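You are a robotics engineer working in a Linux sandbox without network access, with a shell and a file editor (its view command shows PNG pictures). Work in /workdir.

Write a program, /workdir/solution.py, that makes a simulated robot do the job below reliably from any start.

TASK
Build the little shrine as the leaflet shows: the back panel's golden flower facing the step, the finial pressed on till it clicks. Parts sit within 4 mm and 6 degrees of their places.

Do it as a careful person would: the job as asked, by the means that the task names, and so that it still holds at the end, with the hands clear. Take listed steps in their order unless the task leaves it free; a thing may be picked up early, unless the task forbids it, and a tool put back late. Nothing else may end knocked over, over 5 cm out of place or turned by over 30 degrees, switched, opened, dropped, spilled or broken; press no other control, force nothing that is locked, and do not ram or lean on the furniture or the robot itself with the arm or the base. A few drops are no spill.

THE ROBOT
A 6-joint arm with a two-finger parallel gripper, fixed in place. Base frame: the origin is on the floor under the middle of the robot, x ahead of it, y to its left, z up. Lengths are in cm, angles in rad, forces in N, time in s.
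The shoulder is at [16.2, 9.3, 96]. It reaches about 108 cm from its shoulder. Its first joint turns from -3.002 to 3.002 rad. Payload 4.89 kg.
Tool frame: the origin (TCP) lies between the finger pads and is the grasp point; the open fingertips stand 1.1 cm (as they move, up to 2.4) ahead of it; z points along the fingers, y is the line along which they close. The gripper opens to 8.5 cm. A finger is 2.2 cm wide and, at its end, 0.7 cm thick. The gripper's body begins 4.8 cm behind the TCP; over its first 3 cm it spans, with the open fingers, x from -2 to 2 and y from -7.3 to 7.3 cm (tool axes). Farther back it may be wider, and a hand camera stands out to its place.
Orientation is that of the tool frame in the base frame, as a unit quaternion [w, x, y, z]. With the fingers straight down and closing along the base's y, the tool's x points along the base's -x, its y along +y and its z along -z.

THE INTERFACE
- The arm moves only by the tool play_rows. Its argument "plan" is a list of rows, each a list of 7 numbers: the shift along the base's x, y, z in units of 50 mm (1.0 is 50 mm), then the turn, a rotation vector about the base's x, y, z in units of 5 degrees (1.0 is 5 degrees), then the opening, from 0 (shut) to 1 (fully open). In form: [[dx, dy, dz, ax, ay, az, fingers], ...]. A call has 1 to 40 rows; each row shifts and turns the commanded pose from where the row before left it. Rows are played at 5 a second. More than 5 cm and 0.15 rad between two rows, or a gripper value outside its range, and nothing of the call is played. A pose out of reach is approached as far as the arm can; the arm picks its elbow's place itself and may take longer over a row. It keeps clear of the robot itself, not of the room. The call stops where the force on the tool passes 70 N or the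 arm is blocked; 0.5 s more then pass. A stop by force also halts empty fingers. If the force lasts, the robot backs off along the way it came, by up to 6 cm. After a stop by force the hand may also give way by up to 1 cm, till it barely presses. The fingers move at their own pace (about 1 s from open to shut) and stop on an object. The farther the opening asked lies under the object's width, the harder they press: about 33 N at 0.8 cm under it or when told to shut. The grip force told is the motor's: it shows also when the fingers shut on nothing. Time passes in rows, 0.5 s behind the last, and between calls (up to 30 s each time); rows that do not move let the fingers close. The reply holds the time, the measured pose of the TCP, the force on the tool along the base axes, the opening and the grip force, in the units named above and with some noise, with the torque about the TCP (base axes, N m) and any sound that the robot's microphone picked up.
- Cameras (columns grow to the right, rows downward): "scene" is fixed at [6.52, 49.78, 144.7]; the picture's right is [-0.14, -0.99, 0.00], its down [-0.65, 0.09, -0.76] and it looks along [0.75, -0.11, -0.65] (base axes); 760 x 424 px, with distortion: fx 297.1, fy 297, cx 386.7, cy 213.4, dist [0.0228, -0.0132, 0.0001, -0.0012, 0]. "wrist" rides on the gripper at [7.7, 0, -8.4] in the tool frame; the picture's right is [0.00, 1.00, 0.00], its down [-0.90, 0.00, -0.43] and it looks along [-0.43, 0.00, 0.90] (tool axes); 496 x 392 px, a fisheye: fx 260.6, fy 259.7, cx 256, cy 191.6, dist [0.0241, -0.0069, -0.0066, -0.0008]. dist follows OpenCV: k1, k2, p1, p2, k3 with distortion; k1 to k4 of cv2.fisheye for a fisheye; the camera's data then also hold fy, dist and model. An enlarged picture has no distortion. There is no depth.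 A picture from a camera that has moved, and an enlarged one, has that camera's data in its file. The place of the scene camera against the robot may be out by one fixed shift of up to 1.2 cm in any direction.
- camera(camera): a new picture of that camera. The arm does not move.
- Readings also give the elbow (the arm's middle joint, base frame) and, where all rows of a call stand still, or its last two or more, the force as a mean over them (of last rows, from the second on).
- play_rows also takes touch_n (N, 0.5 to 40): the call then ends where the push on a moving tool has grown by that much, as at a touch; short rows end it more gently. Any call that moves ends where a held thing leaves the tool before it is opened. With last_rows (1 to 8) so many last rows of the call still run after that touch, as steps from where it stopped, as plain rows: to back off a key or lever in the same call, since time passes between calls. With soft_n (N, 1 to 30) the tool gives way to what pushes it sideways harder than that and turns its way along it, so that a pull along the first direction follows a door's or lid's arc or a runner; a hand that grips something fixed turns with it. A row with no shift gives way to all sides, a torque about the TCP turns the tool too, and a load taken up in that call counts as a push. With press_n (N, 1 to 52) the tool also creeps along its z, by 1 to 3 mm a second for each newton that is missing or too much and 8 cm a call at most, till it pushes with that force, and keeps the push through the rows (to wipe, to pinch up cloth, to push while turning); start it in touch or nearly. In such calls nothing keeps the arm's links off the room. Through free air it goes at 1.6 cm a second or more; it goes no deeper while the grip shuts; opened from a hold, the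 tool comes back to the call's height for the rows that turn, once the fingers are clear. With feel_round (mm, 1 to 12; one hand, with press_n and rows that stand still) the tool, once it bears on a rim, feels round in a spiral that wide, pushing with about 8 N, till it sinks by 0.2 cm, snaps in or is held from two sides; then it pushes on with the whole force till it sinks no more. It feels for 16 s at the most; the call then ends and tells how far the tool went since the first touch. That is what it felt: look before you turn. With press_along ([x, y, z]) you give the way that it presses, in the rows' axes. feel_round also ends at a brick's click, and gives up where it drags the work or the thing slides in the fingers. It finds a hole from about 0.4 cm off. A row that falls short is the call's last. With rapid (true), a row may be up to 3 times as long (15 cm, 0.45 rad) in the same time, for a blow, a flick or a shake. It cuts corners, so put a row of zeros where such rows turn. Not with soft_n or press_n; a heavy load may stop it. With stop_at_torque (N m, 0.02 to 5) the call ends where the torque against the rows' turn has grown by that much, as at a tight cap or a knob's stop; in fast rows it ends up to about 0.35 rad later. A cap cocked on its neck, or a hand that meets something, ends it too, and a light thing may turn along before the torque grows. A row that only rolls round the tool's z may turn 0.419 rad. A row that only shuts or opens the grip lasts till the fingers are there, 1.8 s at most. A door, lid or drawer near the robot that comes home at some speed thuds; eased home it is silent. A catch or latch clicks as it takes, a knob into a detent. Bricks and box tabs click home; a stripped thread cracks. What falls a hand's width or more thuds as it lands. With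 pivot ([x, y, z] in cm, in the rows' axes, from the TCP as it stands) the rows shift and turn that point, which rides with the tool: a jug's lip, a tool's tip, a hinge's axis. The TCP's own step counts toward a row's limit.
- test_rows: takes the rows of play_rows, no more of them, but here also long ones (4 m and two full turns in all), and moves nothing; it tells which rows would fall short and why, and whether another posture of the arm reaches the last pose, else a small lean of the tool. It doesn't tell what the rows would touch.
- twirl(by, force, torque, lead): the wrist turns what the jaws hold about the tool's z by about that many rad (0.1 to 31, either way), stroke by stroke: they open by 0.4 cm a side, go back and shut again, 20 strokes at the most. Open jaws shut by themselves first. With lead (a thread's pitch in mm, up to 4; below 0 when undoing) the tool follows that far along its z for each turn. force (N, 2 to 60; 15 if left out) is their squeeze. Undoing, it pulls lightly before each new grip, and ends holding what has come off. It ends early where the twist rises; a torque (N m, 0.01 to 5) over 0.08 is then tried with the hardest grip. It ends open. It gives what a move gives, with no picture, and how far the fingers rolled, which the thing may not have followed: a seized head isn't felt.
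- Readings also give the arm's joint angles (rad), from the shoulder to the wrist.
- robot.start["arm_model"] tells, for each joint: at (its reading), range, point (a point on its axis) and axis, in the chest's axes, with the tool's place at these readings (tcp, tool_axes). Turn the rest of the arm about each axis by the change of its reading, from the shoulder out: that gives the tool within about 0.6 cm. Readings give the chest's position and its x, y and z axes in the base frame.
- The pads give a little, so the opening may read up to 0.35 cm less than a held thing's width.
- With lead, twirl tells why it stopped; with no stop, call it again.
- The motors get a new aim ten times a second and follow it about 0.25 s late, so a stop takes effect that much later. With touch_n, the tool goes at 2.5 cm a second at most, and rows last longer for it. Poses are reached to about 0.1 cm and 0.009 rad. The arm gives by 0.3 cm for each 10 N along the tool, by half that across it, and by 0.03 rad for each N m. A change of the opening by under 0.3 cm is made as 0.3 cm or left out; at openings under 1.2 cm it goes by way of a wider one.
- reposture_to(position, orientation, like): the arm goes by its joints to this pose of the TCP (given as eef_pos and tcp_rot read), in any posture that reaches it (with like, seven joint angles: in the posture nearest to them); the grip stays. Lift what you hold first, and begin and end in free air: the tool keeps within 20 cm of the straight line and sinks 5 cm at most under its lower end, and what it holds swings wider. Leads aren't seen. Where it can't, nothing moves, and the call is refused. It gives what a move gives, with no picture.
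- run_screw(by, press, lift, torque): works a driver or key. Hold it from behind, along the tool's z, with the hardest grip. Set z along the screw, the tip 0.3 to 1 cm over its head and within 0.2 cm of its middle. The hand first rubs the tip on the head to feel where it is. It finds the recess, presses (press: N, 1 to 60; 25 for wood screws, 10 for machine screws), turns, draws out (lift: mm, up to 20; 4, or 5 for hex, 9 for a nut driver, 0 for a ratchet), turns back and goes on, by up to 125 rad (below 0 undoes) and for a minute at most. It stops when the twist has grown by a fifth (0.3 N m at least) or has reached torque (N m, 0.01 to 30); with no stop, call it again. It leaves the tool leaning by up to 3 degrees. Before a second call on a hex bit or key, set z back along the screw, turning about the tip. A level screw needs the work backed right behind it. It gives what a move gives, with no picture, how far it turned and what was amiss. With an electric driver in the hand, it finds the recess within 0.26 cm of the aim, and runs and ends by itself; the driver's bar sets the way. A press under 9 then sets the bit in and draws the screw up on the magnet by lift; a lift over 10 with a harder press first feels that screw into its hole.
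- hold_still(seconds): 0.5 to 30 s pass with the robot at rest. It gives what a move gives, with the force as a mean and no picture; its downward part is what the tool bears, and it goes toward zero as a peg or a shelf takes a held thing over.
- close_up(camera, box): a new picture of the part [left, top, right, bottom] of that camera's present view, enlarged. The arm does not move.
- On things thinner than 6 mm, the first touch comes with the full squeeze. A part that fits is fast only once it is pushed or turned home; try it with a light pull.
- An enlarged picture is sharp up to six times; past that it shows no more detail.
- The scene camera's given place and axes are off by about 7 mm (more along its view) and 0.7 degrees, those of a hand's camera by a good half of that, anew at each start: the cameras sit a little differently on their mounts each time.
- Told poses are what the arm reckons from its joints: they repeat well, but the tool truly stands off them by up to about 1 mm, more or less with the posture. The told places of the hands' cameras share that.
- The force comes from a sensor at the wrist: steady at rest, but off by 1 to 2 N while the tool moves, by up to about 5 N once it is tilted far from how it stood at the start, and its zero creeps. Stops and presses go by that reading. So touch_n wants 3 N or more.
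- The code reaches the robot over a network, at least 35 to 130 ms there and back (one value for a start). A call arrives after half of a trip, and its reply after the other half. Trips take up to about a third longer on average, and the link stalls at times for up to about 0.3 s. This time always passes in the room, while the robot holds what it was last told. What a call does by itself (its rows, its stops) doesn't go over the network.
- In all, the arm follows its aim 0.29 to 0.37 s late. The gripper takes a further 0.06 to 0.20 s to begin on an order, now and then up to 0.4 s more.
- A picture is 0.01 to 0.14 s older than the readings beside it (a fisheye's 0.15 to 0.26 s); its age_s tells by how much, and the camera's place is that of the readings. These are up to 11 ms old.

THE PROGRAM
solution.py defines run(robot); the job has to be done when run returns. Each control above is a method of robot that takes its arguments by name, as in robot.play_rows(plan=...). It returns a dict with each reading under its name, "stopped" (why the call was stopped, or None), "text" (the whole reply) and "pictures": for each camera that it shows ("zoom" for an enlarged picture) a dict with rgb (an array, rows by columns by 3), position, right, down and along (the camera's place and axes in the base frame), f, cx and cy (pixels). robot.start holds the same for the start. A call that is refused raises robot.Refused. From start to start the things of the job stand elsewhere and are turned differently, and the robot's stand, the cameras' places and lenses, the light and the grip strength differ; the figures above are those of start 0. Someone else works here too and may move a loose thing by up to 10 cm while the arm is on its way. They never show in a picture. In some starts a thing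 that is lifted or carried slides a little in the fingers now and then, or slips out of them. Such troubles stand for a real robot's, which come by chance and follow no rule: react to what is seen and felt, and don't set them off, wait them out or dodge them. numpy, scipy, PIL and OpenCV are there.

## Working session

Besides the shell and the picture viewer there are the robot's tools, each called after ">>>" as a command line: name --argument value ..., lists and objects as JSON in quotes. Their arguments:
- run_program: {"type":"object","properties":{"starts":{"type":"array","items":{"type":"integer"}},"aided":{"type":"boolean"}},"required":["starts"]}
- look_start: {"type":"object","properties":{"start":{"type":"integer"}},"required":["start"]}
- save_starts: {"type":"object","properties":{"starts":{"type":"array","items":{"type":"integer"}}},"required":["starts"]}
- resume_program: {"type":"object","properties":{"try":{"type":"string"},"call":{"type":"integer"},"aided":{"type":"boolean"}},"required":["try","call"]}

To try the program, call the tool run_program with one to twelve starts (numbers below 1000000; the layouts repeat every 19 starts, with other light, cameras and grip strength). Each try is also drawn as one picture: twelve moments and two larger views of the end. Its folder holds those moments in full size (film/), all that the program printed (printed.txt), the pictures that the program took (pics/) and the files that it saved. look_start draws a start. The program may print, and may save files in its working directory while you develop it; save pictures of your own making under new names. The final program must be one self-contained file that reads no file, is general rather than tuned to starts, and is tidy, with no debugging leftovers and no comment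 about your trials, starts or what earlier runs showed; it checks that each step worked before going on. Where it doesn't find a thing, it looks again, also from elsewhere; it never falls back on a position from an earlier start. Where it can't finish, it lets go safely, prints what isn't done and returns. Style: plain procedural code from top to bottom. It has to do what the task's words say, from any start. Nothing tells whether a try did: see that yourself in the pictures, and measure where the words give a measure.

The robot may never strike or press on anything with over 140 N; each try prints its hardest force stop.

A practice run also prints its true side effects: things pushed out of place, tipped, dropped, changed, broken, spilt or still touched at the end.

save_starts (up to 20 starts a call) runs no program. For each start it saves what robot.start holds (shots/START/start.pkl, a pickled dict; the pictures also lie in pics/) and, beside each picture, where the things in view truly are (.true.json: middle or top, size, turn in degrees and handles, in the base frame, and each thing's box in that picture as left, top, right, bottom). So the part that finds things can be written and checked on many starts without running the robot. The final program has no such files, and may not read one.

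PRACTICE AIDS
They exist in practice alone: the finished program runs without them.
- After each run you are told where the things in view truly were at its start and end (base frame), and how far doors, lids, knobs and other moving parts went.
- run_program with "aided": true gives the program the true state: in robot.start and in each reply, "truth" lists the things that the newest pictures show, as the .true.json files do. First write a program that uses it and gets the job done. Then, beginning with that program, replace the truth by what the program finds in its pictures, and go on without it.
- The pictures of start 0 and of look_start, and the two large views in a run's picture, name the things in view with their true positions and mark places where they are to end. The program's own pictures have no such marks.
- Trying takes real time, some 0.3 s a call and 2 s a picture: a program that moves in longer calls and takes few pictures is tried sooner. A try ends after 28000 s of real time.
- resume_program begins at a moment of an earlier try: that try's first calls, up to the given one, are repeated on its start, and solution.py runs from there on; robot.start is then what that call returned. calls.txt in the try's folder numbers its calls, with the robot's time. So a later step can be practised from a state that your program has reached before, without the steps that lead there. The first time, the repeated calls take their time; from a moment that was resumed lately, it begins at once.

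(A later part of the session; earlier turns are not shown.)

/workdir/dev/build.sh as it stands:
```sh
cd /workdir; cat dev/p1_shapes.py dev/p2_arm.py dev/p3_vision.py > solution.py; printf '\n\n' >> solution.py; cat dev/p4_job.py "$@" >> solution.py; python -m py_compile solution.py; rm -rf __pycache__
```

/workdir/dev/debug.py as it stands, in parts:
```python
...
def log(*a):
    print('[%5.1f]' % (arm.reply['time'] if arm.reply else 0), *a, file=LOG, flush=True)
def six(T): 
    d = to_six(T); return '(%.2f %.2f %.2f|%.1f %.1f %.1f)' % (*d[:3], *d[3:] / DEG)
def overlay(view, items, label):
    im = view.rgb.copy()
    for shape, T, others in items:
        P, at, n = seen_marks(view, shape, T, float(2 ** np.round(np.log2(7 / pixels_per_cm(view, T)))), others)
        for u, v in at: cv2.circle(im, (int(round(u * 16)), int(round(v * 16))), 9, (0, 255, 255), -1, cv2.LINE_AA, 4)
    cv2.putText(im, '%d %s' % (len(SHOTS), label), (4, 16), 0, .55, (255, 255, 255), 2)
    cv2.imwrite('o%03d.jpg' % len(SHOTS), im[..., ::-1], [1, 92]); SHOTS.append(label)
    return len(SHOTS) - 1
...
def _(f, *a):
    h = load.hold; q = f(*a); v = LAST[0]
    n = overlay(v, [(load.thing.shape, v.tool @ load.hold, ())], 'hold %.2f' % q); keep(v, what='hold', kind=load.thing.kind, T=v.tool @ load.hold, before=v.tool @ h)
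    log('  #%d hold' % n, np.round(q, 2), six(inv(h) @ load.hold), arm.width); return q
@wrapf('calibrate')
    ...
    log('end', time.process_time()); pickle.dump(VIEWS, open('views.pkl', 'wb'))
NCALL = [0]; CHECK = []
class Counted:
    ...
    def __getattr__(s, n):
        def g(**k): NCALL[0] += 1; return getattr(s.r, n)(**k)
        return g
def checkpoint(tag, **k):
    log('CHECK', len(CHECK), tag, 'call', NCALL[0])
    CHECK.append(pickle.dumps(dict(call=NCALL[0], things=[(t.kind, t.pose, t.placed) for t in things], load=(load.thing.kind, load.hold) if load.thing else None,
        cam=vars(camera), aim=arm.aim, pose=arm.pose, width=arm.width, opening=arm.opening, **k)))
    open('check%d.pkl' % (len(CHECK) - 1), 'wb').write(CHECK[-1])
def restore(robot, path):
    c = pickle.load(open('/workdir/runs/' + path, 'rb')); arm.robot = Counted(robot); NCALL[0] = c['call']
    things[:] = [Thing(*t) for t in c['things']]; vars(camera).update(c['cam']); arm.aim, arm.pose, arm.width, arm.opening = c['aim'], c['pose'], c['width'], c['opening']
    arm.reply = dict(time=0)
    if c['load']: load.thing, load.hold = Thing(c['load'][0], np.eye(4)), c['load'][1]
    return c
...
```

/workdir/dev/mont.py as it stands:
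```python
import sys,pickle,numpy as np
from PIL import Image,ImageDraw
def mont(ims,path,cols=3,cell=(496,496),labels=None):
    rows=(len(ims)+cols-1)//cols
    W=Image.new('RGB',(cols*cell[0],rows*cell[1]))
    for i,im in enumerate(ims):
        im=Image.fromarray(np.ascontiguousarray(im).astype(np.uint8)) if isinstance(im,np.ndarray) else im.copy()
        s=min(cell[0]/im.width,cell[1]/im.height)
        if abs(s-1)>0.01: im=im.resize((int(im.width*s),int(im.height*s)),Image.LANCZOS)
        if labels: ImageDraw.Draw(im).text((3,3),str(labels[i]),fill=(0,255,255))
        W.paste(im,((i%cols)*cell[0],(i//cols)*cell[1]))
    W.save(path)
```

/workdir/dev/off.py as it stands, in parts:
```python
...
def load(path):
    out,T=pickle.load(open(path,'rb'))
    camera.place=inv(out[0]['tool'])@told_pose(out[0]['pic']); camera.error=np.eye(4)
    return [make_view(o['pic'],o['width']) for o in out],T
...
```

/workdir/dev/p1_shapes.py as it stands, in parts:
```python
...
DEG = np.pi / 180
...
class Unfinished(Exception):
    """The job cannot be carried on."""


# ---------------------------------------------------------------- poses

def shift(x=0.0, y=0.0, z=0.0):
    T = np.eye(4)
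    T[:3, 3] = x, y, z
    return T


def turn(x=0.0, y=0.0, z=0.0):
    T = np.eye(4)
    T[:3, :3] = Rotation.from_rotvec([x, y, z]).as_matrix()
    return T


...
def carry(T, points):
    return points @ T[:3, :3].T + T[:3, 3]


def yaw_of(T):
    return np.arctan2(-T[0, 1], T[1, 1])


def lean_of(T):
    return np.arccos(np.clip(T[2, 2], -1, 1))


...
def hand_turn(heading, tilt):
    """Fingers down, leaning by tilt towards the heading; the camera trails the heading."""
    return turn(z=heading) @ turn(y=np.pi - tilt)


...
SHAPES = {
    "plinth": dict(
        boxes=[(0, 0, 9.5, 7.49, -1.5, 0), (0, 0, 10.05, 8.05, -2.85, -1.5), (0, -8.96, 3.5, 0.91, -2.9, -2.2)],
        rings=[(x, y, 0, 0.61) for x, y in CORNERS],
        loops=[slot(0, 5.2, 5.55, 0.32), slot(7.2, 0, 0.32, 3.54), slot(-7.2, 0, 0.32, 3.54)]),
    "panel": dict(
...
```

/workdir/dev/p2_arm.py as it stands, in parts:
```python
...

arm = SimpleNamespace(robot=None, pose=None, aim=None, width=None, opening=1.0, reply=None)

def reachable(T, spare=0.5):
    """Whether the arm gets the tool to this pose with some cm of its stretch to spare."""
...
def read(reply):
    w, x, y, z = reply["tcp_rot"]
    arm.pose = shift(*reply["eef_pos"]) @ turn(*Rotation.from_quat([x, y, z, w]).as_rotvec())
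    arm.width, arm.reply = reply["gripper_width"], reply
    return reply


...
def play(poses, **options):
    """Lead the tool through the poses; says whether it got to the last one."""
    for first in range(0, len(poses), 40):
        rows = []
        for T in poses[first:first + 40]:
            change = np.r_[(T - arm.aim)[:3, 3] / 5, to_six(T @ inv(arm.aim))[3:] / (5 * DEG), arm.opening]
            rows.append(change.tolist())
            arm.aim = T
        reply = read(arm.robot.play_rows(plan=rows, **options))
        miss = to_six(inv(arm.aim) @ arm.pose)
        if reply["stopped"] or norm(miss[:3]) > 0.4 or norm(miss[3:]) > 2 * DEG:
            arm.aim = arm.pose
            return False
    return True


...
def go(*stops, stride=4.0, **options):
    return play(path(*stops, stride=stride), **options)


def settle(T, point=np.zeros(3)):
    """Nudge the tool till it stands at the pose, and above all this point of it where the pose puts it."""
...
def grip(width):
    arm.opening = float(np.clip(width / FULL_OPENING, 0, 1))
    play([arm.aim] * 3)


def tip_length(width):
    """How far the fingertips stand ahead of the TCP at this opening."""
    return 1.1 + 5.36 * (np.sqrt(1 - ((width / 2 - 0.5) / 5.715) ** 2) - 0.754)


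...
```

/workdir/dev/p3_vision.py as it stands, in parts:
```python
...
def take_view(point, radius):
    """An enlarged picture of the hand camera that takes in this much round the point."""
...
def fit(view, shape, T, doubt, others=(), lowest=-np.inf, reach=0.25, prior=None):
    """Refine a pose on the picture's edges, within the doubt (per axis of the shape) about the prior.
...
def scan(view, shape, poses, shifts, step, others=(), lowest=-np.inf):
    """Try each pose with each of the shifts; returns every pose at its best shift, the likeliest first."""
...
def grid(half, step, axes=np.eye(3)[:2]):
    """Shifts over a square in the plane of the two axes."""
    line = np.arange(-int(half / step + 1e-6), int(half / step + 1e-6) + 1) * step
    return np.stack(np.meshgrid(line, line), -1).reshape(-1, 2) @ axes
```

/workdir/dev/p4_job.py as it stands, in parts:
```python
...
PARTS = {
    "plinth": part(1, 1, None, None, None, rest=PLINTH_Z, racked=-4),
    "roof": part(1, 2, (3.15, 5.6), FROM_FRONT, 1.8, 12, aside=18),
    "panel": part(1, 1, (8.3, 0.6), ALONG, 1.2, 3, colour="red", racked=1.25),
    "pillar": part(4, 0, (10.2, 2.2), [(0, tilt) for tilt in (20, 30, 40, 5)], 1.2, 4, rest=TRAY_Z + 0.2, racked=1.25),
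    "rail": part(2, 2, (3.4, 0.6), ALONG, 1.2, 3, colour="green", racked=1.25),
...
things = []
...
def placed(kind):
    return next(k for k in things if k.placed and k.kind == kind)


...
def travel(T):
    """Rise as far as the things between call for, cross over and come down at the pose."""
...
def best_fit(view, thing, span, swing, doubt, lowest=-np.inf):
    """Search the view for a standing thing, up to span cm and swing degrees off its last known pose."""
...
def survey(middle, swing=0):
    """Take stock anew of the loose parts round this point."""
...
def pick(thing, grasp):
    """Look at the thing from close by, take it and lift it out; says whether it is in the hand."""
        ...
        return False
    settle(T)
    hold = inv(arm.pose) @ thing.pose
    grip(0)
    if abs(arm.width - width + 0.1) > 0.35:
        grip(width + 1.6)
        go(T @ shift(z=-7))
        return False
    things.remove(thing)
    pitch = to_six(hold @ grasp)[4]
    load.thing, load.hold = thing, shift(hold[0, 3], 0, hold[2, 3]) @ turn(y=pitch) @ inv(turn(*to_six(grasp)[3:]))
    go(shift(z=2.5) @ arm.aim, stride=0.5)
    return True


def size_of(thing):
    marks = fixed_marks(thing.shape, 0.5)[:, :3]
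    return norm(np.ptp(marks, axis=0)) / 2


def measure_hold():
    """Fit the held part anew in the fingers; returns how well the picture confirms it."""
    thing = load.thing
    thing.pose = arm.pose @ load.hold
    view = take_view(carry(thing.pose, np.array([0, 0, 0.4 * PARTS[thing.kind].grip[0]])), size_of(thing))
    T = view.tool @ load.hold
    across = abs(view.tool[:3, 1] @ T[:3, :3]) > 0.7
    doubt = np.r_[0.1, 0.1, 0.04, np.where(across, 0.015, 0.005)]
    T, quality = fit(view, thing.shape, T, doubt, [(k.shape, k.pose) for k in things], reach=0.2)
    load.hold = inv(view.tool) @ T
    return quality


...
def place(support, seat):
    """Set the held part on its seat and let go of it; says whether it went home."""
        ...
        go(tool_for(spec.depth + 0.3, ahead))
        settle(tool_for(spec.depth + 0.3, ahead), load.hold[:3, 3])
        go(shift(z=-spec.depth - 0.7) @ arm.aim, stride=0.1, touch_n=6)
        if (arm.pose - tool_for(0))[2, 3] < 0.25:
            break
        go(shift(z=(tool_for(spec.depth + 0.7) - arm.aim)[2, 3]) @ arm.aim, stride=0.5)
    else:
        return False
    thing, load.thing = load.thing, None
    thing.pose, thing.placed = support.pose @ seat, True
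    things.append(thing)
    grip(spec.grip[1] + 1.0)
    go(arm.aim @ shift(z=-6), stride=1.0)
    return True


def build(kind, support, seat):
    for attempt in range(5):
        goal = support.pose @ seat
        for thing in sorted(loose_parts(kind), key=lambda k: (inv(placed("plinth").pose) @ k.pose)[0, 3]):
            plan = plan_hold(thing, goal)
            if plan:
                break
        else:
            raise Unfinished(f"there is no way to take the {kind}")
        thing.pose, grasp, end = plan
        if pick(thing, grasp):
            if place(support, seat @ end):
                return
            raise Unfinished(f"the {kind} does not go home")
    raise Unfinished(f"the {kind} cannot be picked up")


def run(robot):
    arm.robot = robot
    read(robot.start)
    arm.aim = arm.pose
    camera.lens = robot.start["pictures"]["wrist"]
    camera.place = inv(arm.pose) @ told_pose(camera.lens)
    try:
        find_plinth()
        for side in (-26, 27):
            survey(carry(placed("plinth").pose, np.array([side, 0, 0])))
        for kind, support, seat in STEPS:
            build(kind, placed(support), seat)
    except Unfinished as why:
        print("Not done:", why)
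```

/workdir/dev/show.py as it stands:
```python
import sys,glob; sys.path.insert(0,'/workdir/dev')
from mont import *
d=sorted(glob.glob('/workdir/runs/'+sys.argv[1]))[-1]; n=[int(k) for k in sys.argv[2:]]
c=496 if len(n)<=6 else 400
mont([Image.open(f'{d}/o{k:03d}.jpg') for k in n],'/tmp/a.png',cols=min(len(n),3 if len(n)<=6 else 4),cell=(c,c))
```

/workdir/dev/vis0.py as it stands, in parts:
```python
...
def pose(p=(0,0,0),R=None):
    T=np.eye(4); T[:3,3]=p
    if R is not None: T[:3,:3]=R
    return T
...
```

```bash
cd /workdir; cat $(ls -d runs/* | tail -1)/log.txt | cut -c1-210 | sed "s/{'touch_n': 6}//; s/miss ([^)]*)//; s/the force on the tool.* REL/REL/"
```

```text
[ 21.8] calibrate True (76.96 15.59 77.00|-0.0 0.0 -38.6) (-0.20 0.20 -0.36|0.0 0.1 -0.0)
[ 25.5] #0 survey panel(61.8,37.0) pillar(56.8,30.3) pillar(54.0,33.9) pillar(59.5,26.8) pillar(51.3,37.5) rail(46.2,30.1) rail(51.1,23.8)
[ 34.0] #1 survey panel(61.8,37.0) pillar(56.8,30.3) pillar(54.0,33.9) pillar(59.5,26.8) pillar(51.3,37.5) rail(46.2,30.1) rail(51.1,23.8) roof(96.7,0.8) tier(83.1,-4.0) dome(87.8,-8.7) finial(92.1,-13.0)
[ 34.0] CHECK 0 build panel call 12
[ 34.0] plan panel yaw -53 lean 15 off 0.0 end -0
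[ 42.9]   #2 fit panel q 0.81 (-0.03 -0.03 0.00|0.0 -0.0 0.0)
[ 49.2]    grip 0 0.61 41.1 F [-0.5  0.7  0.9]
[ 51.4] CHECK 1 place panel call 18
[ 55.6]   #3 hold 0.81 (-0.04 0.02 -0.01|0.2 0.0 -0.1) 0.61
[ 55.6]   #4 fit plinth q 0.80 (-0.06 0.00 -0.00|0.0 0.0 0.0)
[ 55.6]   #5 fit plinth q 0.78 (-0.01 0.02 0.00|0.0 0.0 0.0)
[ 59.1]    settle [-0.05 -0.01  0.01] [-0.18 -0.09  0.08] 1.4s
[ 64.0]    play  True  F [-0.8  0.6  4.9] [-0.19 -0.09 -0.01]    REL (-0.01 -0.01 -0.21|0.3 -0.2 -0.0)
[ 68.4] CHECK 2 build rail call 27
[ 68.4] plan rail yaw 38 lean 15 off 0.0 end -0
[ 73.1]   #6 fit rail q 0.92 (-0.03 -0.07 -0.00|0.0 0.0 -0.1)
[ 82.3]    grip 0 0.61 40.4 F [-0.6  0.4  0.1]
[ 84.5] CHECK 3 place rail call 35
[ 95.4]   #7 hold 0.92 (0.11 -0.02 0.01|0.1 -0.3 0.0) 0.61
[ 95.4]   #8 fit plinth q 0.79 (0.05 0.01 0.00|-0.0 0.0 0.0)
[ 95.4]   #9 fit plinth q 0.73 (0.02 0.00 0.00|-0.0 -0.0 -0.0)
[ 97.5]    settle [ 0.02  0.05 -0.02] [ 0.08 -0.15  0.22] 0.0s
[102.4]    play  True  F [-1.7  1.1  5.1] [-0.16  0.2   0.  ]    REL (0.00 0.02 -0.22|0.1 -0.3 0.1)
[107.0] CHECK 4 build rail call 44
[107.0] plan rail yaw 38 lean 15 off 0.0 end -0
[110.0]   #10 fit rail q 0.94 (0.06 -0.14 -0.00|-0.0 0.0 -0.5)
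[116.5]    grip 0 0.61 39.7 F [0.  0.1 0.3]
[118.7] CHECK 5 place rail call 50
[127.3]   #11 hold 0.93 (-0.08 -0.01 0.00|0.2 0.6 0.0) 0.61
[127.3]   #12 fit plinth q 0.84 (0.01 -0.05 -0.00|-0.0 0.0 0.0)
[127.3]   #13 fit plinth q 0.81 (-0.03 0.01 0.00|-0.0 0.0 0.0)
[132.2]    settle [0.01 0.02 0.03] [-0.14  0.05  0.05] 2.8s
[137.1]    play  True  F [-0.6  0.3  4.6] [-0.03  0.09 -0.01]    REL (0.00 0.02 -0.20|0.2 0.2 0.1)
[141.7] CHECK 6 build pillar call 60
[141.7] plan pillar yaw -39 lean 20 off 0.0 end -0
[146.2]   #14 fit pillar q 0.72 (0.07 -0.09 -0.00|0.1 -0.0 -0.0)
[154.2]    grip 0 2.18 41.3 F [-0.6  1.   0.8]
[156.4] CHECK 7 place pillar call 67
[165.1]   #15 hold 0.75 (-0.00 -0.07 -0.01|-0.2 0.0 0.0) 2.18
[165.1]   #16 fit plinth q 0.87 (-0.07 0.07 0.00|-0.0 -0.0 -0.0)
[165.1]   #17 fit plinth q 0.95 (0.03 0.03 0.00|0.0 -0.0 -0.0)
[169.9]    settle [ 0.02 -0.02 -0.03] [-0.11  0.23 -0.19] 2.7s
[174.7]    play  False  F [-0.5  0.7  1.1] [-0.11 -0.07  0.01] in row 21: REL (0.06 -0.02 0.01|0.0 0.2 0.2)
[178.8] CHECK 8 build pillar call 77
[178.8] plan pillar yaw -39 lean 20 off 0.0 end -0
[182.1]   #18 fit pillar q 0.69 (0.08 0.03 -0.00|0.0 -0.0 0.0)
[194.1]    grip 0 2.18 41.1 F [-0.8  1.2  0.8]
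[196.3] CHECK 9 place pillar call 87
[203.7]   #19 hold 0.73 (-0.04 0.02 -0.00|0.3 0.1 -0.0) 2.18
[203.7]   #20 fit plinth q 0.79 (-0.01 -0.12 -0.00|-0.0 -0.0 -0.0)
[203.7]   #21 fit plinth q 0.84 (-0.00 0.01 -0.00|-0.0 -0.0 0.0)
[207.2]    settle [ 0.   -0.   -0.02] [0.04 0.1  0.19] 1.4s
[211.8]    play  False  F [-0.2  0.8  1. ] [-0.1  -0.04 -0.01] in row 20: REL (0.06 -0.01 -0.00|-0.0 -0.1 -0.2)
[215.7] CHECK 10 build pillar call 96
[215.7] plan pillar yaw -39 lean 20 off 0.0 end -0
[217.9]   #22 fit pillar q 0.73 (0.08 0.04 -0.00|0.0 -0.0 -0.0)
[224.4]    grip 0 2.18 42.0 F [-1.1  1.2  0.9]
[226.6] CHECK 11 place pillar call 102
[232.5]   #23 hold 0.74 (-0.04 -0.03 -0.01|0.0 0.1 -0.0) 2.18
[232.5]   #24 fit plinth q 0.90 (0.01 0.06 0.00|-0.0 -0.0 0.1)
[232.5]   #25 fit plinth q 0.96 (-0.02 0.02 0.00|0.0 -0.0 -0.0)
[236.0]    settle [-0.01 -0.03 -0.03] [-0.01 -0.06  0.18] 1.4s
[240.6]    play  False  F [-0.7  1.   1.3] [-0.11 -0.08  0.02] in row 20: REL (0.04 -0.00 -0.01|0.1 -0.1 -0.2)
[244.5] CHECK 12 build pillar call 111
[244.5] plan pillar yaw -39 lean 20 off 0.0 end -0
[247.3]   #26 fit pillar q 0.69 (0.09 0.08 0.00|0.0 -0.0 -0.0)
[256.6]    grip 0 2.18 41.3 F [-0.7  1.4  1.1]
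[258.7] CHECK 13 place pillar call 119
[262.1]   #27 hold 0.75 (-0.08 -0.06 -0.01|-0.1 0.3 0.0) 2.18
[262.1]   #28 fit plinth q 0.86 (0.11 -0.09 0.00|-0.0 -0.0 -0.1)
[262.1]   #29 fit plinth q 0.83 (-0.01 0.03 -0.00|-0.0 -0.0 -0.0)
[264.2]    settle [-0.04  0.01  0.01] [ 0.29  0.13 -0.01] 0.0s
[268.8]    play  False  F [-0.5  1.   1.2] [-0.13 -0.11  0.01] in row 20: REL (-0.04 -0.02 0.00|-0.3 0.1 -0.1)
[273.0] CHECK 14 build roof call 127
[273.0] plan roof yaw -135 lean 45 off -0.6 end -0
[280.1]   #30 fit roof q 0.82 (-0.01 0.01 -0.01|-0.0 0.0 -0.0)
[286.6]    grip 0 5.6 41.4 F [0.6 0.4 0.5]
[288.8] CHECK 15 place roof call 133
[294.4]   #31 hold 0.83 (-0.04 -0.03 -0.03|-0.5 0.0 0.1) 5.6
[294.4]   #32 fit plinth q 0.64 (-0.03 -0.01 -0.00|-0.0 0.0 0.1)
[299.7]    settle [ 0.01  0.02 -0.04] [-0.03  0.18  0.03] 0.0s
[305.5]    play  False  F [ 0.4 -0.2 -0.4] [0.12 0.03 0.06] in row 26: REL (-0.04 -0.01 -0.00|-0.2 0.1 0.1)
[309.6] CHECK 16 build tier call 141
[309.6] plan tier yaw -135 lean 45 off -0.7 end -0
[312.7]   #33 fit tier q 0.02 (-0.64 1.04 0.00|-0.0 -0.0 6.5)
[319.1] #34 survey tier(90.9,-0.0) dome(87.9,-8.8) finial(92.0,-13.0)
[319.1] plan tier yaw -131 lean 45 off -0.7 end -0
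[326.1]   #35 fit tier q 0.76 (-0.05 0.07 -0.01|0.0 0.0 -0.7)
[332.6]    grip 0 4.61 41.2 F [ 0.  -0.3  0.6]
[334.8] CHECK 17 place tier call 151
[339.0]   #36 hold 0.76 (-0.03 -0.04 -0.03|-0.4 -0.0 0.0) 4.61
[339.0]   #37 fit roof q 0.76 (0.03 0.00 -0.00|-0.0 0.0 0.1)
[339.0]   #38 fit roof q 0.85 (-0.01 -0.00 -0.00|-0.0 0.0 -0.0)
[342.7]    settle [-0.01  0.01  0.06] [0.12 0.16 0.14] 0.0s
[346.7]    play  False  F [0.2 0.2 0.8] [-0.02  0.04  0.01] in row 17: REL (0.01 -0.02 -0.02|0.1 0.1 0.0)
[350.9] CHECK 18 build dome call 160
[350.9] plan dome yaw -128 lean 45 off -0.8 end -0
[353.7]   #39 fit dome q 0.86 (-0.01 0.02 -0.00|-0.0 0.0 0.0)
[360.2]    grip 0 4.06 42.0 F [ 0.  -0.2  1. ]
[362.4] CHECK 19 place dome call 166
[366.5]   #40 hold 0.93 (-0.04 -0.02 -0.03|-0.2 0.1 -0.0) 4.03
[366.5]   #41 fit tier q 0.75 (0.05 -0.00 -0.00|-0.0 0.0 -0.1)
[371.4]    settle [ 0.03 -0.02 -0.01] [-0.03 -0.01 -0.27] 1.4s
[375.6]    play  False  F [0.7 0.6 1.5] [0.02 0.08 0.  ] in row 18: REL (-0.02 0.04 0.00|0.1 -0.2 0.2)
[379.5] CHECK 20 build finial call 175
[379.5] plan finial yaw -129 lean 45 off -0.9 end -0
[382.7]   #42 fit finial q 0.84 (0.05 0.07 -0.00|0.0 0.0 0.0)
[390.6]    grip 0 1.89 41.4 F [ 0.1 -0.2  0.1]
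[392.8] CHECK 21 place finial call 182
[397.1]   #43 hold 0.73 (-0.04 -0.03 -0.01|-0.2 0.0 -0.0) 1.89
[397.1]   #44 fit dome q 0.93 (0.00 0.05 -0.00|-0.0 0.0 0.0)
[400.6]    settle [ 0.05 -0.    0.01] [ 0.   -0.33 -0.05] 0.0s
[404.3]    play  False  F [-0.2  0.1  1.1] [ 0.03  0.03 -0.01] in row 16: REL (0.01 -0.04 0.11|-0.1 -0.1 0.0)
[408.6] end 28.363725555
```

View /workdir/runs/013_start7/film.png

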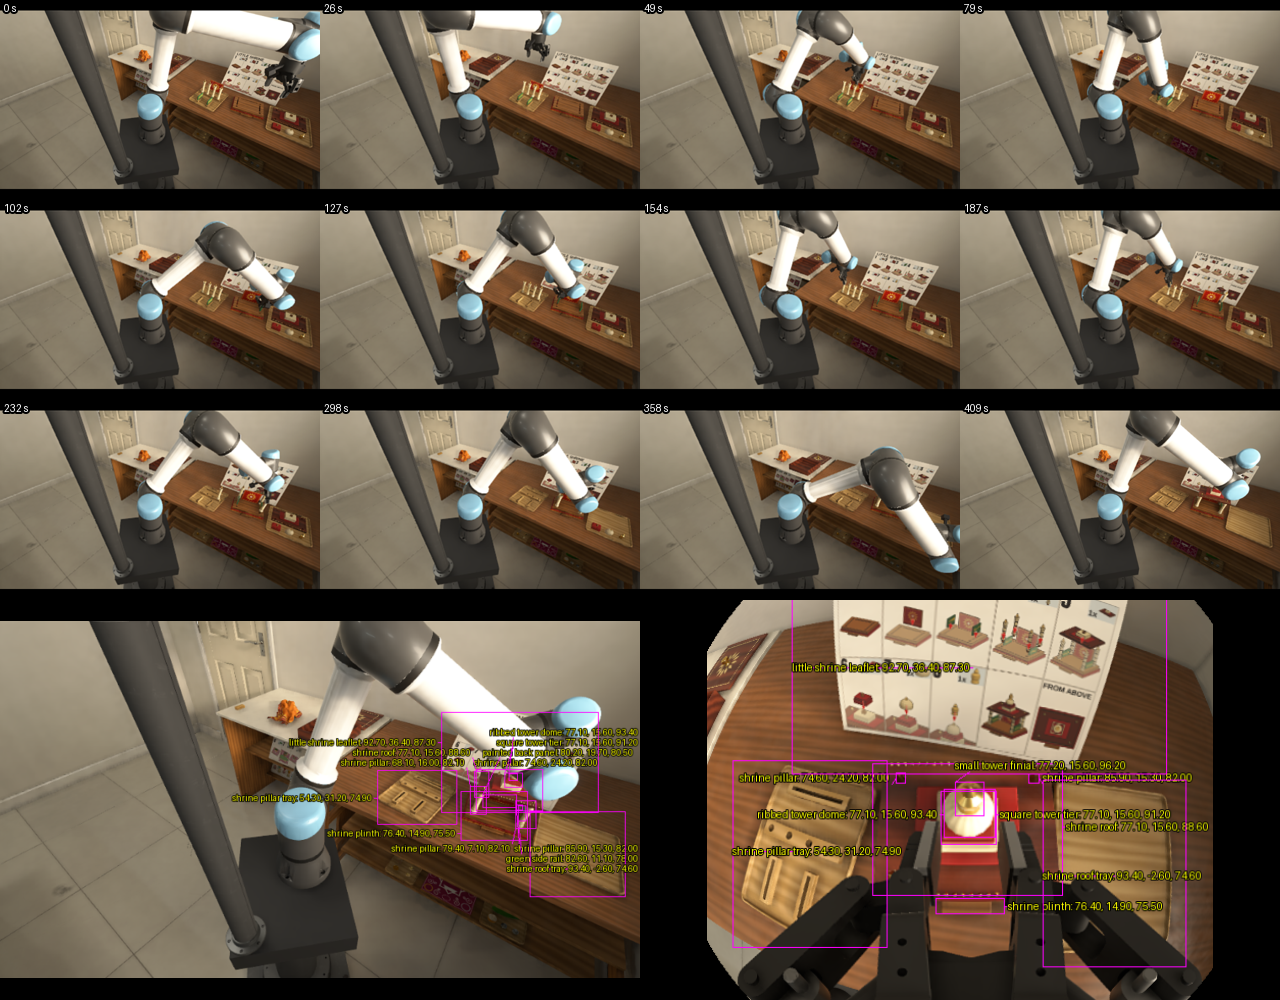

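```bash
cd /workdir; tail -9 runs/013_start7/calls.txt | cut -c1-200; cp -r dev /tmp/dev_bak1
```

```text
182 392.8 s play_rows
183 397.1 s play_rows
184 397.2 s close_up
185 397.3 s close_up
186 399.2 s play_rows
187 400.6 s play_rows
188 404.3 s play_rows
189 406.2 s play_rows
190 408.6 s play_rows
```

```bash
cd /workdir; cat > dev/exp.py <<'E'
def run(robot):
    c = restore(robot, '013_start7/check21.pkl'); read(robot.start); arm.aim = arm.pose; arm.opening = 2.9 / 8.5
    f = load.thing; load.thing = None; f.pose = placed('dome').pose @ c['seat']; f.placed = True; things.append(f)
    def look(tag):
        v = take_view(carry(f.pose, np.array([0, 0, 1])), 3); T, q = fit(v, f.shape, f.pose, [.2, .2, .3, .002, .002, .002], reach=.15); D, q2 = fit(v, SHAPES['dome'], placed('dome').pose, [.2, .2, .01, .002, .002, .002], [(f.shape, T)], reach=.15)
        log(tag, six(inv(D) @ T), q, q2); overlay(v, [(f.shape, T, ()), (SHAPES['dome'], D, [(f.shape, T)])], tag)
    look('retreat')
    arm.opening = 0
    T = f.pose @ shift(z=3.6) @ turn(z=yaw_of(arm.pose) - yaw_of(f.pose)) @ hand_turn(0, 0) @ shift(0, .35, -tip_length(0))
    travel(shift(z=2) @ T); look('above'); log(arm.width, tip_length(0))
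    settle(shift(z=1) @ T); go(shift(z=-.5) @ T, stride=.1, touch_n=3); log('touch', six(inv(T) @ arm.pose))
    for n in (5, 8, 12, 16, 20, 25, 30, 36, 42, 48):
        r = read(arm.robot.play_rows(plan=[[0] * 7] * 6, press_n=n)); arm.aim = arm.pose
        log(n, six(inv(T) @ arm.pose), r['contact_force'], r['wrist_torque'], arm.width, {k: v for k, v in r.items() if 'sound' in k or 'heard' in k})
        if 'click' in r['text']: log(r['text'], list(r)); break
    go(shift(z=2) @ T); look('after')
E
sh dev/build.sh dev/debug.py dev/exp.py
```

```text
(no output)
```

>>> resume_program --try "013_start7" --call 190

```text
start 7: the program ran to its end; ended at 437 s after 17 calls; force stops 0; side effects: shrine finial is still touched; picture: runs/014_start7/film.png
truly, at the start (base frame, cm): shrine plinth middle [76.4, 14.9, 75.5], turned -38.0 degrees; shrine pillar middle [51.3, 37.5, 80.9], turned -52.0 degrees; shrine pillar middle [54.1, 34.0, 80.9], turned -52.0 degrees; shrine pillar middle [56.8, 30.4, 80.9], turned -52.0 degrees; shrine pillar middle [59.6, 26.9, 80.9], turned -52.0 degrees; green side rail middle [46.3, 30.2, 76.9], turned 38.0 degrees; green side rail middle [51.2, 23.8, 76.9], turned 38.0 degrees; painted back panel middle [61.8, 37.1, 79.4], turned -52.0 degrees; shrine roof middle [96.8, 0.8, 76.6], turned -45.0 degrees; square tower tier middle [83.2, -4.0, 75.9], turned -45.0 degrees; ribbed tower dome middle [88.0, -8.8, 76.2], turned -45.0 degrees; small tower finial middle [92.2, -13.0, 76.3], turned -45.0 degrees
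truly, at the end (base frame, cm): shrine plinth middle [76.4, 14.9, 75.5], turned -38.0 degrees; shrine pillar middle [85.9, 15.2, 82.1], turned -52.0 degrees; shrine pillar middle [74.6, 24.2, 82.1], turned -52.0 degrees; shrine pillar middle [79.4, 7.1, 82.1], turned -52.0 degrees; shrine pillar middle [68.1, 16.0, 82.0], turned -52.0 degrees; green side rail middle [82.6, 11.1, 78.0], turned 52.0 degrees; painted back panel middle [80.2, 19.7, 80.5], turned -38.0 degrees; shrine roof middle [77.1, 15.6, 88.7], turned -38.0 degrees; square tower tier middle [77.1, 15.6, 91.2], turned -38.0 degrees; ribbed tower dome middle [77.1, 15.6, 93.4], turned -45.0 degrees; small tower finial middle [77.1, 15.6, 96.1], turned -45.0 degrees; little shrine leaflet middle [92.7, 36.4, 87.3], turned -50.0 degrees; shrine roof tray middle [93.4, -2.6, 74.6], turned -45.0 degrees; shrine pillar tray middle [54.3, 31.2, 74.9], turned -52.0 degrees
```

```bash
cd /workdir; cat $(ls -d runs/* | tail -1)/log.txt | cut -c1-250;  python dev/show.py '014*' 0 1 2
```

```text
[408.6] retreat (0.04 0.02 2.62|-0.0 0.0 -0.0) 0.8815918534995325 0.8625339127046733
[411.2] above (0.02 -0.04 2.64|-0.0 -0.0 0.0) 0.8257728490165439 0.781088595178808
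[411.2] 0.0 2.3980069732305656
[416.0]    play {'touch_n': 3} False miss (0.03 0.05 -0.57|0.1 0.0 -0.1) F [0.1 0.1 0.6] [-0.02  0.01  0.  ] in row 13: the force on the tool cha   
[416.0] touch (0.03 0.05 -0.07|0.1 0.0 -0.1)
[418.0] 5 (0.04 0.05 -0.05|0.1 0.0 -0.1) [-0.3, 0.0, 4.3] [0.0, -0.01, 0.01] 0.0 {}
[420.0] 8 (0.05 0.06 -0.04|-0.0 0.1 -0.1) [-0.4, 0.3, 7.8] [-0.03, -0.01, 0.0] 0.0 {}
[421.9] 12 (0.02 0.03 -0.02|-0.0 0.1 -0.1) [-0.4, 0.2, 11.6] [0.01, 0.0, 0.0] 0.0 {}
[423.9] 16 (0.02 0.03 0.08|0.0 0.3 -0.1) [-1.0, 0.4, 15.8] [0.01, 0.0, 0.01] 0.0 {'heard': 'snap'}
[426.0] 20 (0.03 0.04 0.08|-0.1 0.3 -0.1) [-0.9, 0.5, 20.5] [-0.01, 0.04, 0.01] 0.0 {}
[428.0] 25 (0.05 0.05 0.09|-0.2 0.4 -0.1) [-1.9, 0.1, 25.4] [0.04, 0.04, 0.01] 0.0 {}
[430.0] 30 (0.05 0.03 0.10|-0.4 0.5 -0.1) [-1.6, 0.0, 30.6] [0.04, 0.02, 0.01] 0.0 {}
[431.9] 36 (0.06 0.03 0.11|-0.4 0.6 -0.1) [-1.7, 0.0, 35.9] [0.06, 0.03, 0.01] 0.0 {}
[433.9] 42 (0.09 0.08 0.13|-0.5 0.7 -0.1) [-2.5, 0.0, 43.3] [0.05, 0.08, 0.02] 0.0 {}
[435.9] 48 (0.09 0.10 0.14|-0.5 0.8 -0.1) [-3.1, 0.3, 47.1] [0.09, 0.09, 0.01] 0.0 {}
[437.3]    play {} False miss (-0.03 -0.05 2.05|0.3 -0.6 -0.2) F [1.5 1.3 7.3] [-0.04 -0.06  0.  ]    
[437.3] after (-0.03 0.02 2.72|0.0 -0.0 -0.0) 0.8698496197606943 0.7520513276571853
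```

View /tmp/a.png

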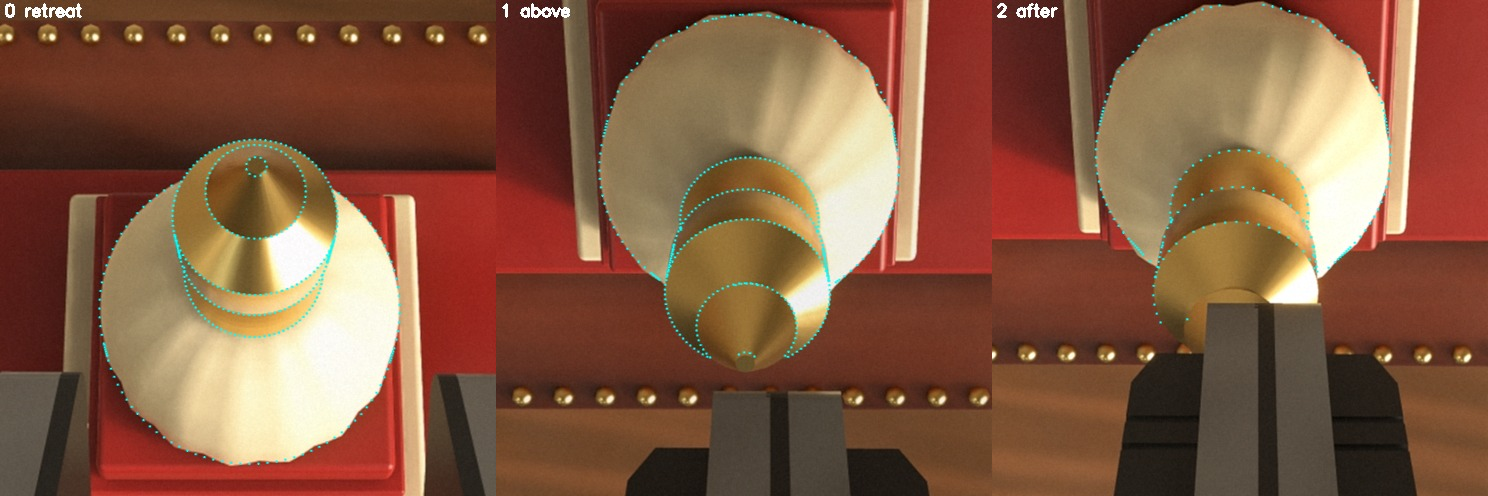

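```bash
cd /workdir
python - <<'E'
s=open('dev/p1_shapes.py').read()
s=s.replace('''    """The job cannot be carried on."""
''','''    """The job cannot be carried on."""


class Slipped(Exception):
    """The held part has left the fingers."""
''')
open('dev/p1_shapes.py','w').write(s)
s=open('dev/p2_arm.py').read()
s=s.replace("opening=1.0, reply=None)","opening=1.0, held_width=0.0, heard=[], reply=None)")
s=s.replace('''    arm.width, arm.reply = reply["gripper_width"], reply
''','''    arm.width, arm.reply = reply["gripper_width"], reply
    arm.heard.append(str(reply.get("heard", "")))
''')
s=s.replace('''        if reply["stopped"] or norm(miss[:3]) > 0.4 or norm(miss[3:]) > 2 * DEG:
            arm.aim = arm.pose
            return False
''','''        short = reply["stopped"] or norm(miss[:3]) > 0.4 or norm(miss[3:]) > 2 * DEG
        if short:
            arm.aim = arm.pose
        if arm.width < arm.held_width - 0.4:
            raise Slipped
        if short:
            return False
''')
open('dev/p2_arm.py','w').write(s)
s=open('dev/p4_job.py').read()
s=s.replace("    things.remove(thing)\n","    things.remove(thing)\n    arm.held_width = arm.width\n")
s=s.replace("    go(shift(z=2.5) @ arm.aim, stride=0.5)\n","    go(shift(z=2.5) @ arm.aim, stride=0.5)\n    measure_hold()\n")
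s=s.replace('''    T, quality = fit(view, thing.shape, T, doubt, [(k.shape, k.pose) for k in things], reach=0.2)
''','''    others = [(k.shape, k.pose) for k in things]
    T, quality = fit(view, thing.shape, T, doubt, others, reach=0.2)
    poses = [view.tool @ turn(y=a * DEG) @ load.hold for a in range(-15, 16, 3)]
    for guess in scan(view, thing.shape, poses, grid(1.5, 0.1, view.tool[:3, [0, 2]].T), 0.1, others)[:3]:
        slid, fitness = fit(view, thing.shape, guess, np.r_[0.3, 0.3, 0.3, np.where(across, 0.1, 0.005)], others)
        if fitness > quality + 0.07:
            T, quality = slid, fitness
''')
s=s.replace('''    thing, load.thing = load.thing, None
''','''    thing, load.thing, arm.held_width = load.thing, None, 0.0
''')
s=s.replace('''    go(arm.aim @ shift(z=-6), stride=1.0)
    return True
''','''    go(arm.aim @ shift(z=-6), stride=1.0)
    return is_seated(thing)


def is_seated(thing):
    view = take_view(carry(thing.pose, np.array([0, 0, 0.5 * PARTS[thing.kind].grip[0]])), size_of(thing) + 0.5)
    T, quality = best_fit(view, thing, 0, 0, [0.1, 0.1, 0.1, 0.02, 0.02, 0.02], PARTS[thing.kind].racked + 0.2)
    return True
''')
s=s.replace('''        if pick(thing, grasp):
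            if place(support, seat @ end):
                return
            raise Unfinished(f"the {kind} does not go home")
''','''        try:
            if pick(thing, grasp):
                if place(support, seat @ end):
                    return
                raise Unfinished(f"the {kind} does not go home")
        except Slipped:
            load.thing, arm.held_width = None, 0.0
            survey(arm.pose[:3, 3])
''')
s=s.replace('''def run(robot):''','''def press_finial():
    """Press on the finial's tip with one shut fingertip, harder and harder till it clicks."""
    finial = placed("finial")
    heading = yaw_of(arm.pose)
    arm.opening = 0.0
    for tilt in (0, -5, -10, -15):
        T = shift(*finial.pose[:3, 3] + [0, 0, 3.6]) @ hand_turn(heading, tilt * DEG) @ shift(0, 0.35, -tip_length(0))
        if reachable(shift(z=2) @ T):
            break
    travel(shift(z=2) @ T)
    go(shift(z=-0.5) @ T, stride=0.1, touch_n=4)
    for force in (10, 17, 24, 31, 38, 45, 52):
        if any("snap" in k for k in arm.heard):
            break
        read(arm.robot.play_rows(plan=[[0] * 7] * 8, press_n=force, press_along=[0, 0, -1]))
    go(shift(z=7) @ arm.aim, stride=1.0)
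    arm.aim = arm.pose


def run(robot):''')
s=s.replace('''            build(kind, placed(support), seat)
''','''            build(kind, placed(support), seat)
        press_finial()
''')
open('dev/p4_job.py','w').write(s)
s=open('dev/debug.py').read()
s=s.replace("def g(**k): NCALL[0] += 1; return getattr(s.r, n)(**k)","""def g(**k):
            NCALL[0] += 1; r = getattr(s.r, n)(**k)
            if 'truth' in r: TRUTH[:] = r['truth']
            if r.get('heard'): log('   HEARD', r['heard'], k.get('press_n', ''), 'call', NCALL[0])
            if r.get('stopped') and 'as much as was asked' not in r['stopped']: log('   STOPPED', r['stopped'][:150], r['eef_pos'], 'call', NCALL[0])
            return r""")
s=s.replace("NCALL = [0];","TRUTH = []; NCALL = [0];")
s=s.replace("six(inv(h) @ load.hold), arm.width); return q","""six(inv(h) @ load.hold), arm.width, true_of(load.thing.kind, v.tool @ load.hold)); return q
def true_of(kind, T):
    c = [t for t in TRUTH if kind in t['name'] and 'tray' not in t['name']]
    if not c: return ''
    m = carry(T, np.array([0, 0, dict(panel=4.9, rail=2.4, pillar=6.25, roof=2.15, tier=1.45, dome=1.7, finial=1.8)[kind]])); t = min(c, key=lambda t: norm(m - t['centre']))
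    return 'true-est %s tilt %s/%.0f' % ((t['centre'] - m) @ turn(z=yaw_of(arm.pose))[:3, :3], t.get('tilt'), lean_of(T) / DEG)""")
open('dev/debug.py','w').write(s)
E
sh dev/build.sh dev/debug.py
cat > dev/sum.py <<'E'
import sys,glob,re
for d in sorted(glob.glob('/workdir/runs/'+sys.argv[1])):
    L=open(d+'/log.txt').read().split('\n'); print('==',d[14:],L[-2][:30], open(d+'/printed.txt').read().strip()[:100]); cur=''; n=0; ns=0
    for l in L:
        m=re.search(r'CHECK (\d+) (\w+) (\w+) call (\d+)',l)
        if m: cur=f'{m[3]}[{m[1]}@{m[4]}]'; n=0; continue
        odd=False
        if ' play ' in l:
            if "touch_n': 6" in l: n+=1; z=float(re.search(r'REL \(\S+ \S+ ([-\d.]+)',l)[1]); odd=z>.24
            else: odd="touch_n': 4" not in l and 'end' not in L[L.index(l)+1]
        m=re.search(r'(fit \w+ q|hold) ([\d.]+) \((\S+) (\S+) (\S+)\|(\S+) (\S+) (\S+)\)',l)
        if m: x=[abs(float(k)) for k in m.groups()[2:]]; odd=float(m[2])<.6 or max(x[:3])>(.17 if m[1]=='hold' else .45) or max(x[3:])>(1.5 if m[1]=='hold' else 2.5)
        if 'survey' in l: ns+=1; odd=ns>2 or (ns==2 and l.count('(')!=11)
        if 'HEARD' in l or 'STOPPED' in l or 'False (' in l or 'None' in l[:25] or 'NOTE' in l or not l.startswith('['): odd=bool(l)
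        if odd: print('  ',cur,re.sub(r"\{'touch_n': (\d)\}|miss \([^)]*\)(?=.*REL)|in row \d+: the force on the tool\S* \S*|  +",lambda m:' t'+m[1] if m[1] else ' ',l[7:])[:190])
E
```

```text
(no output)
```

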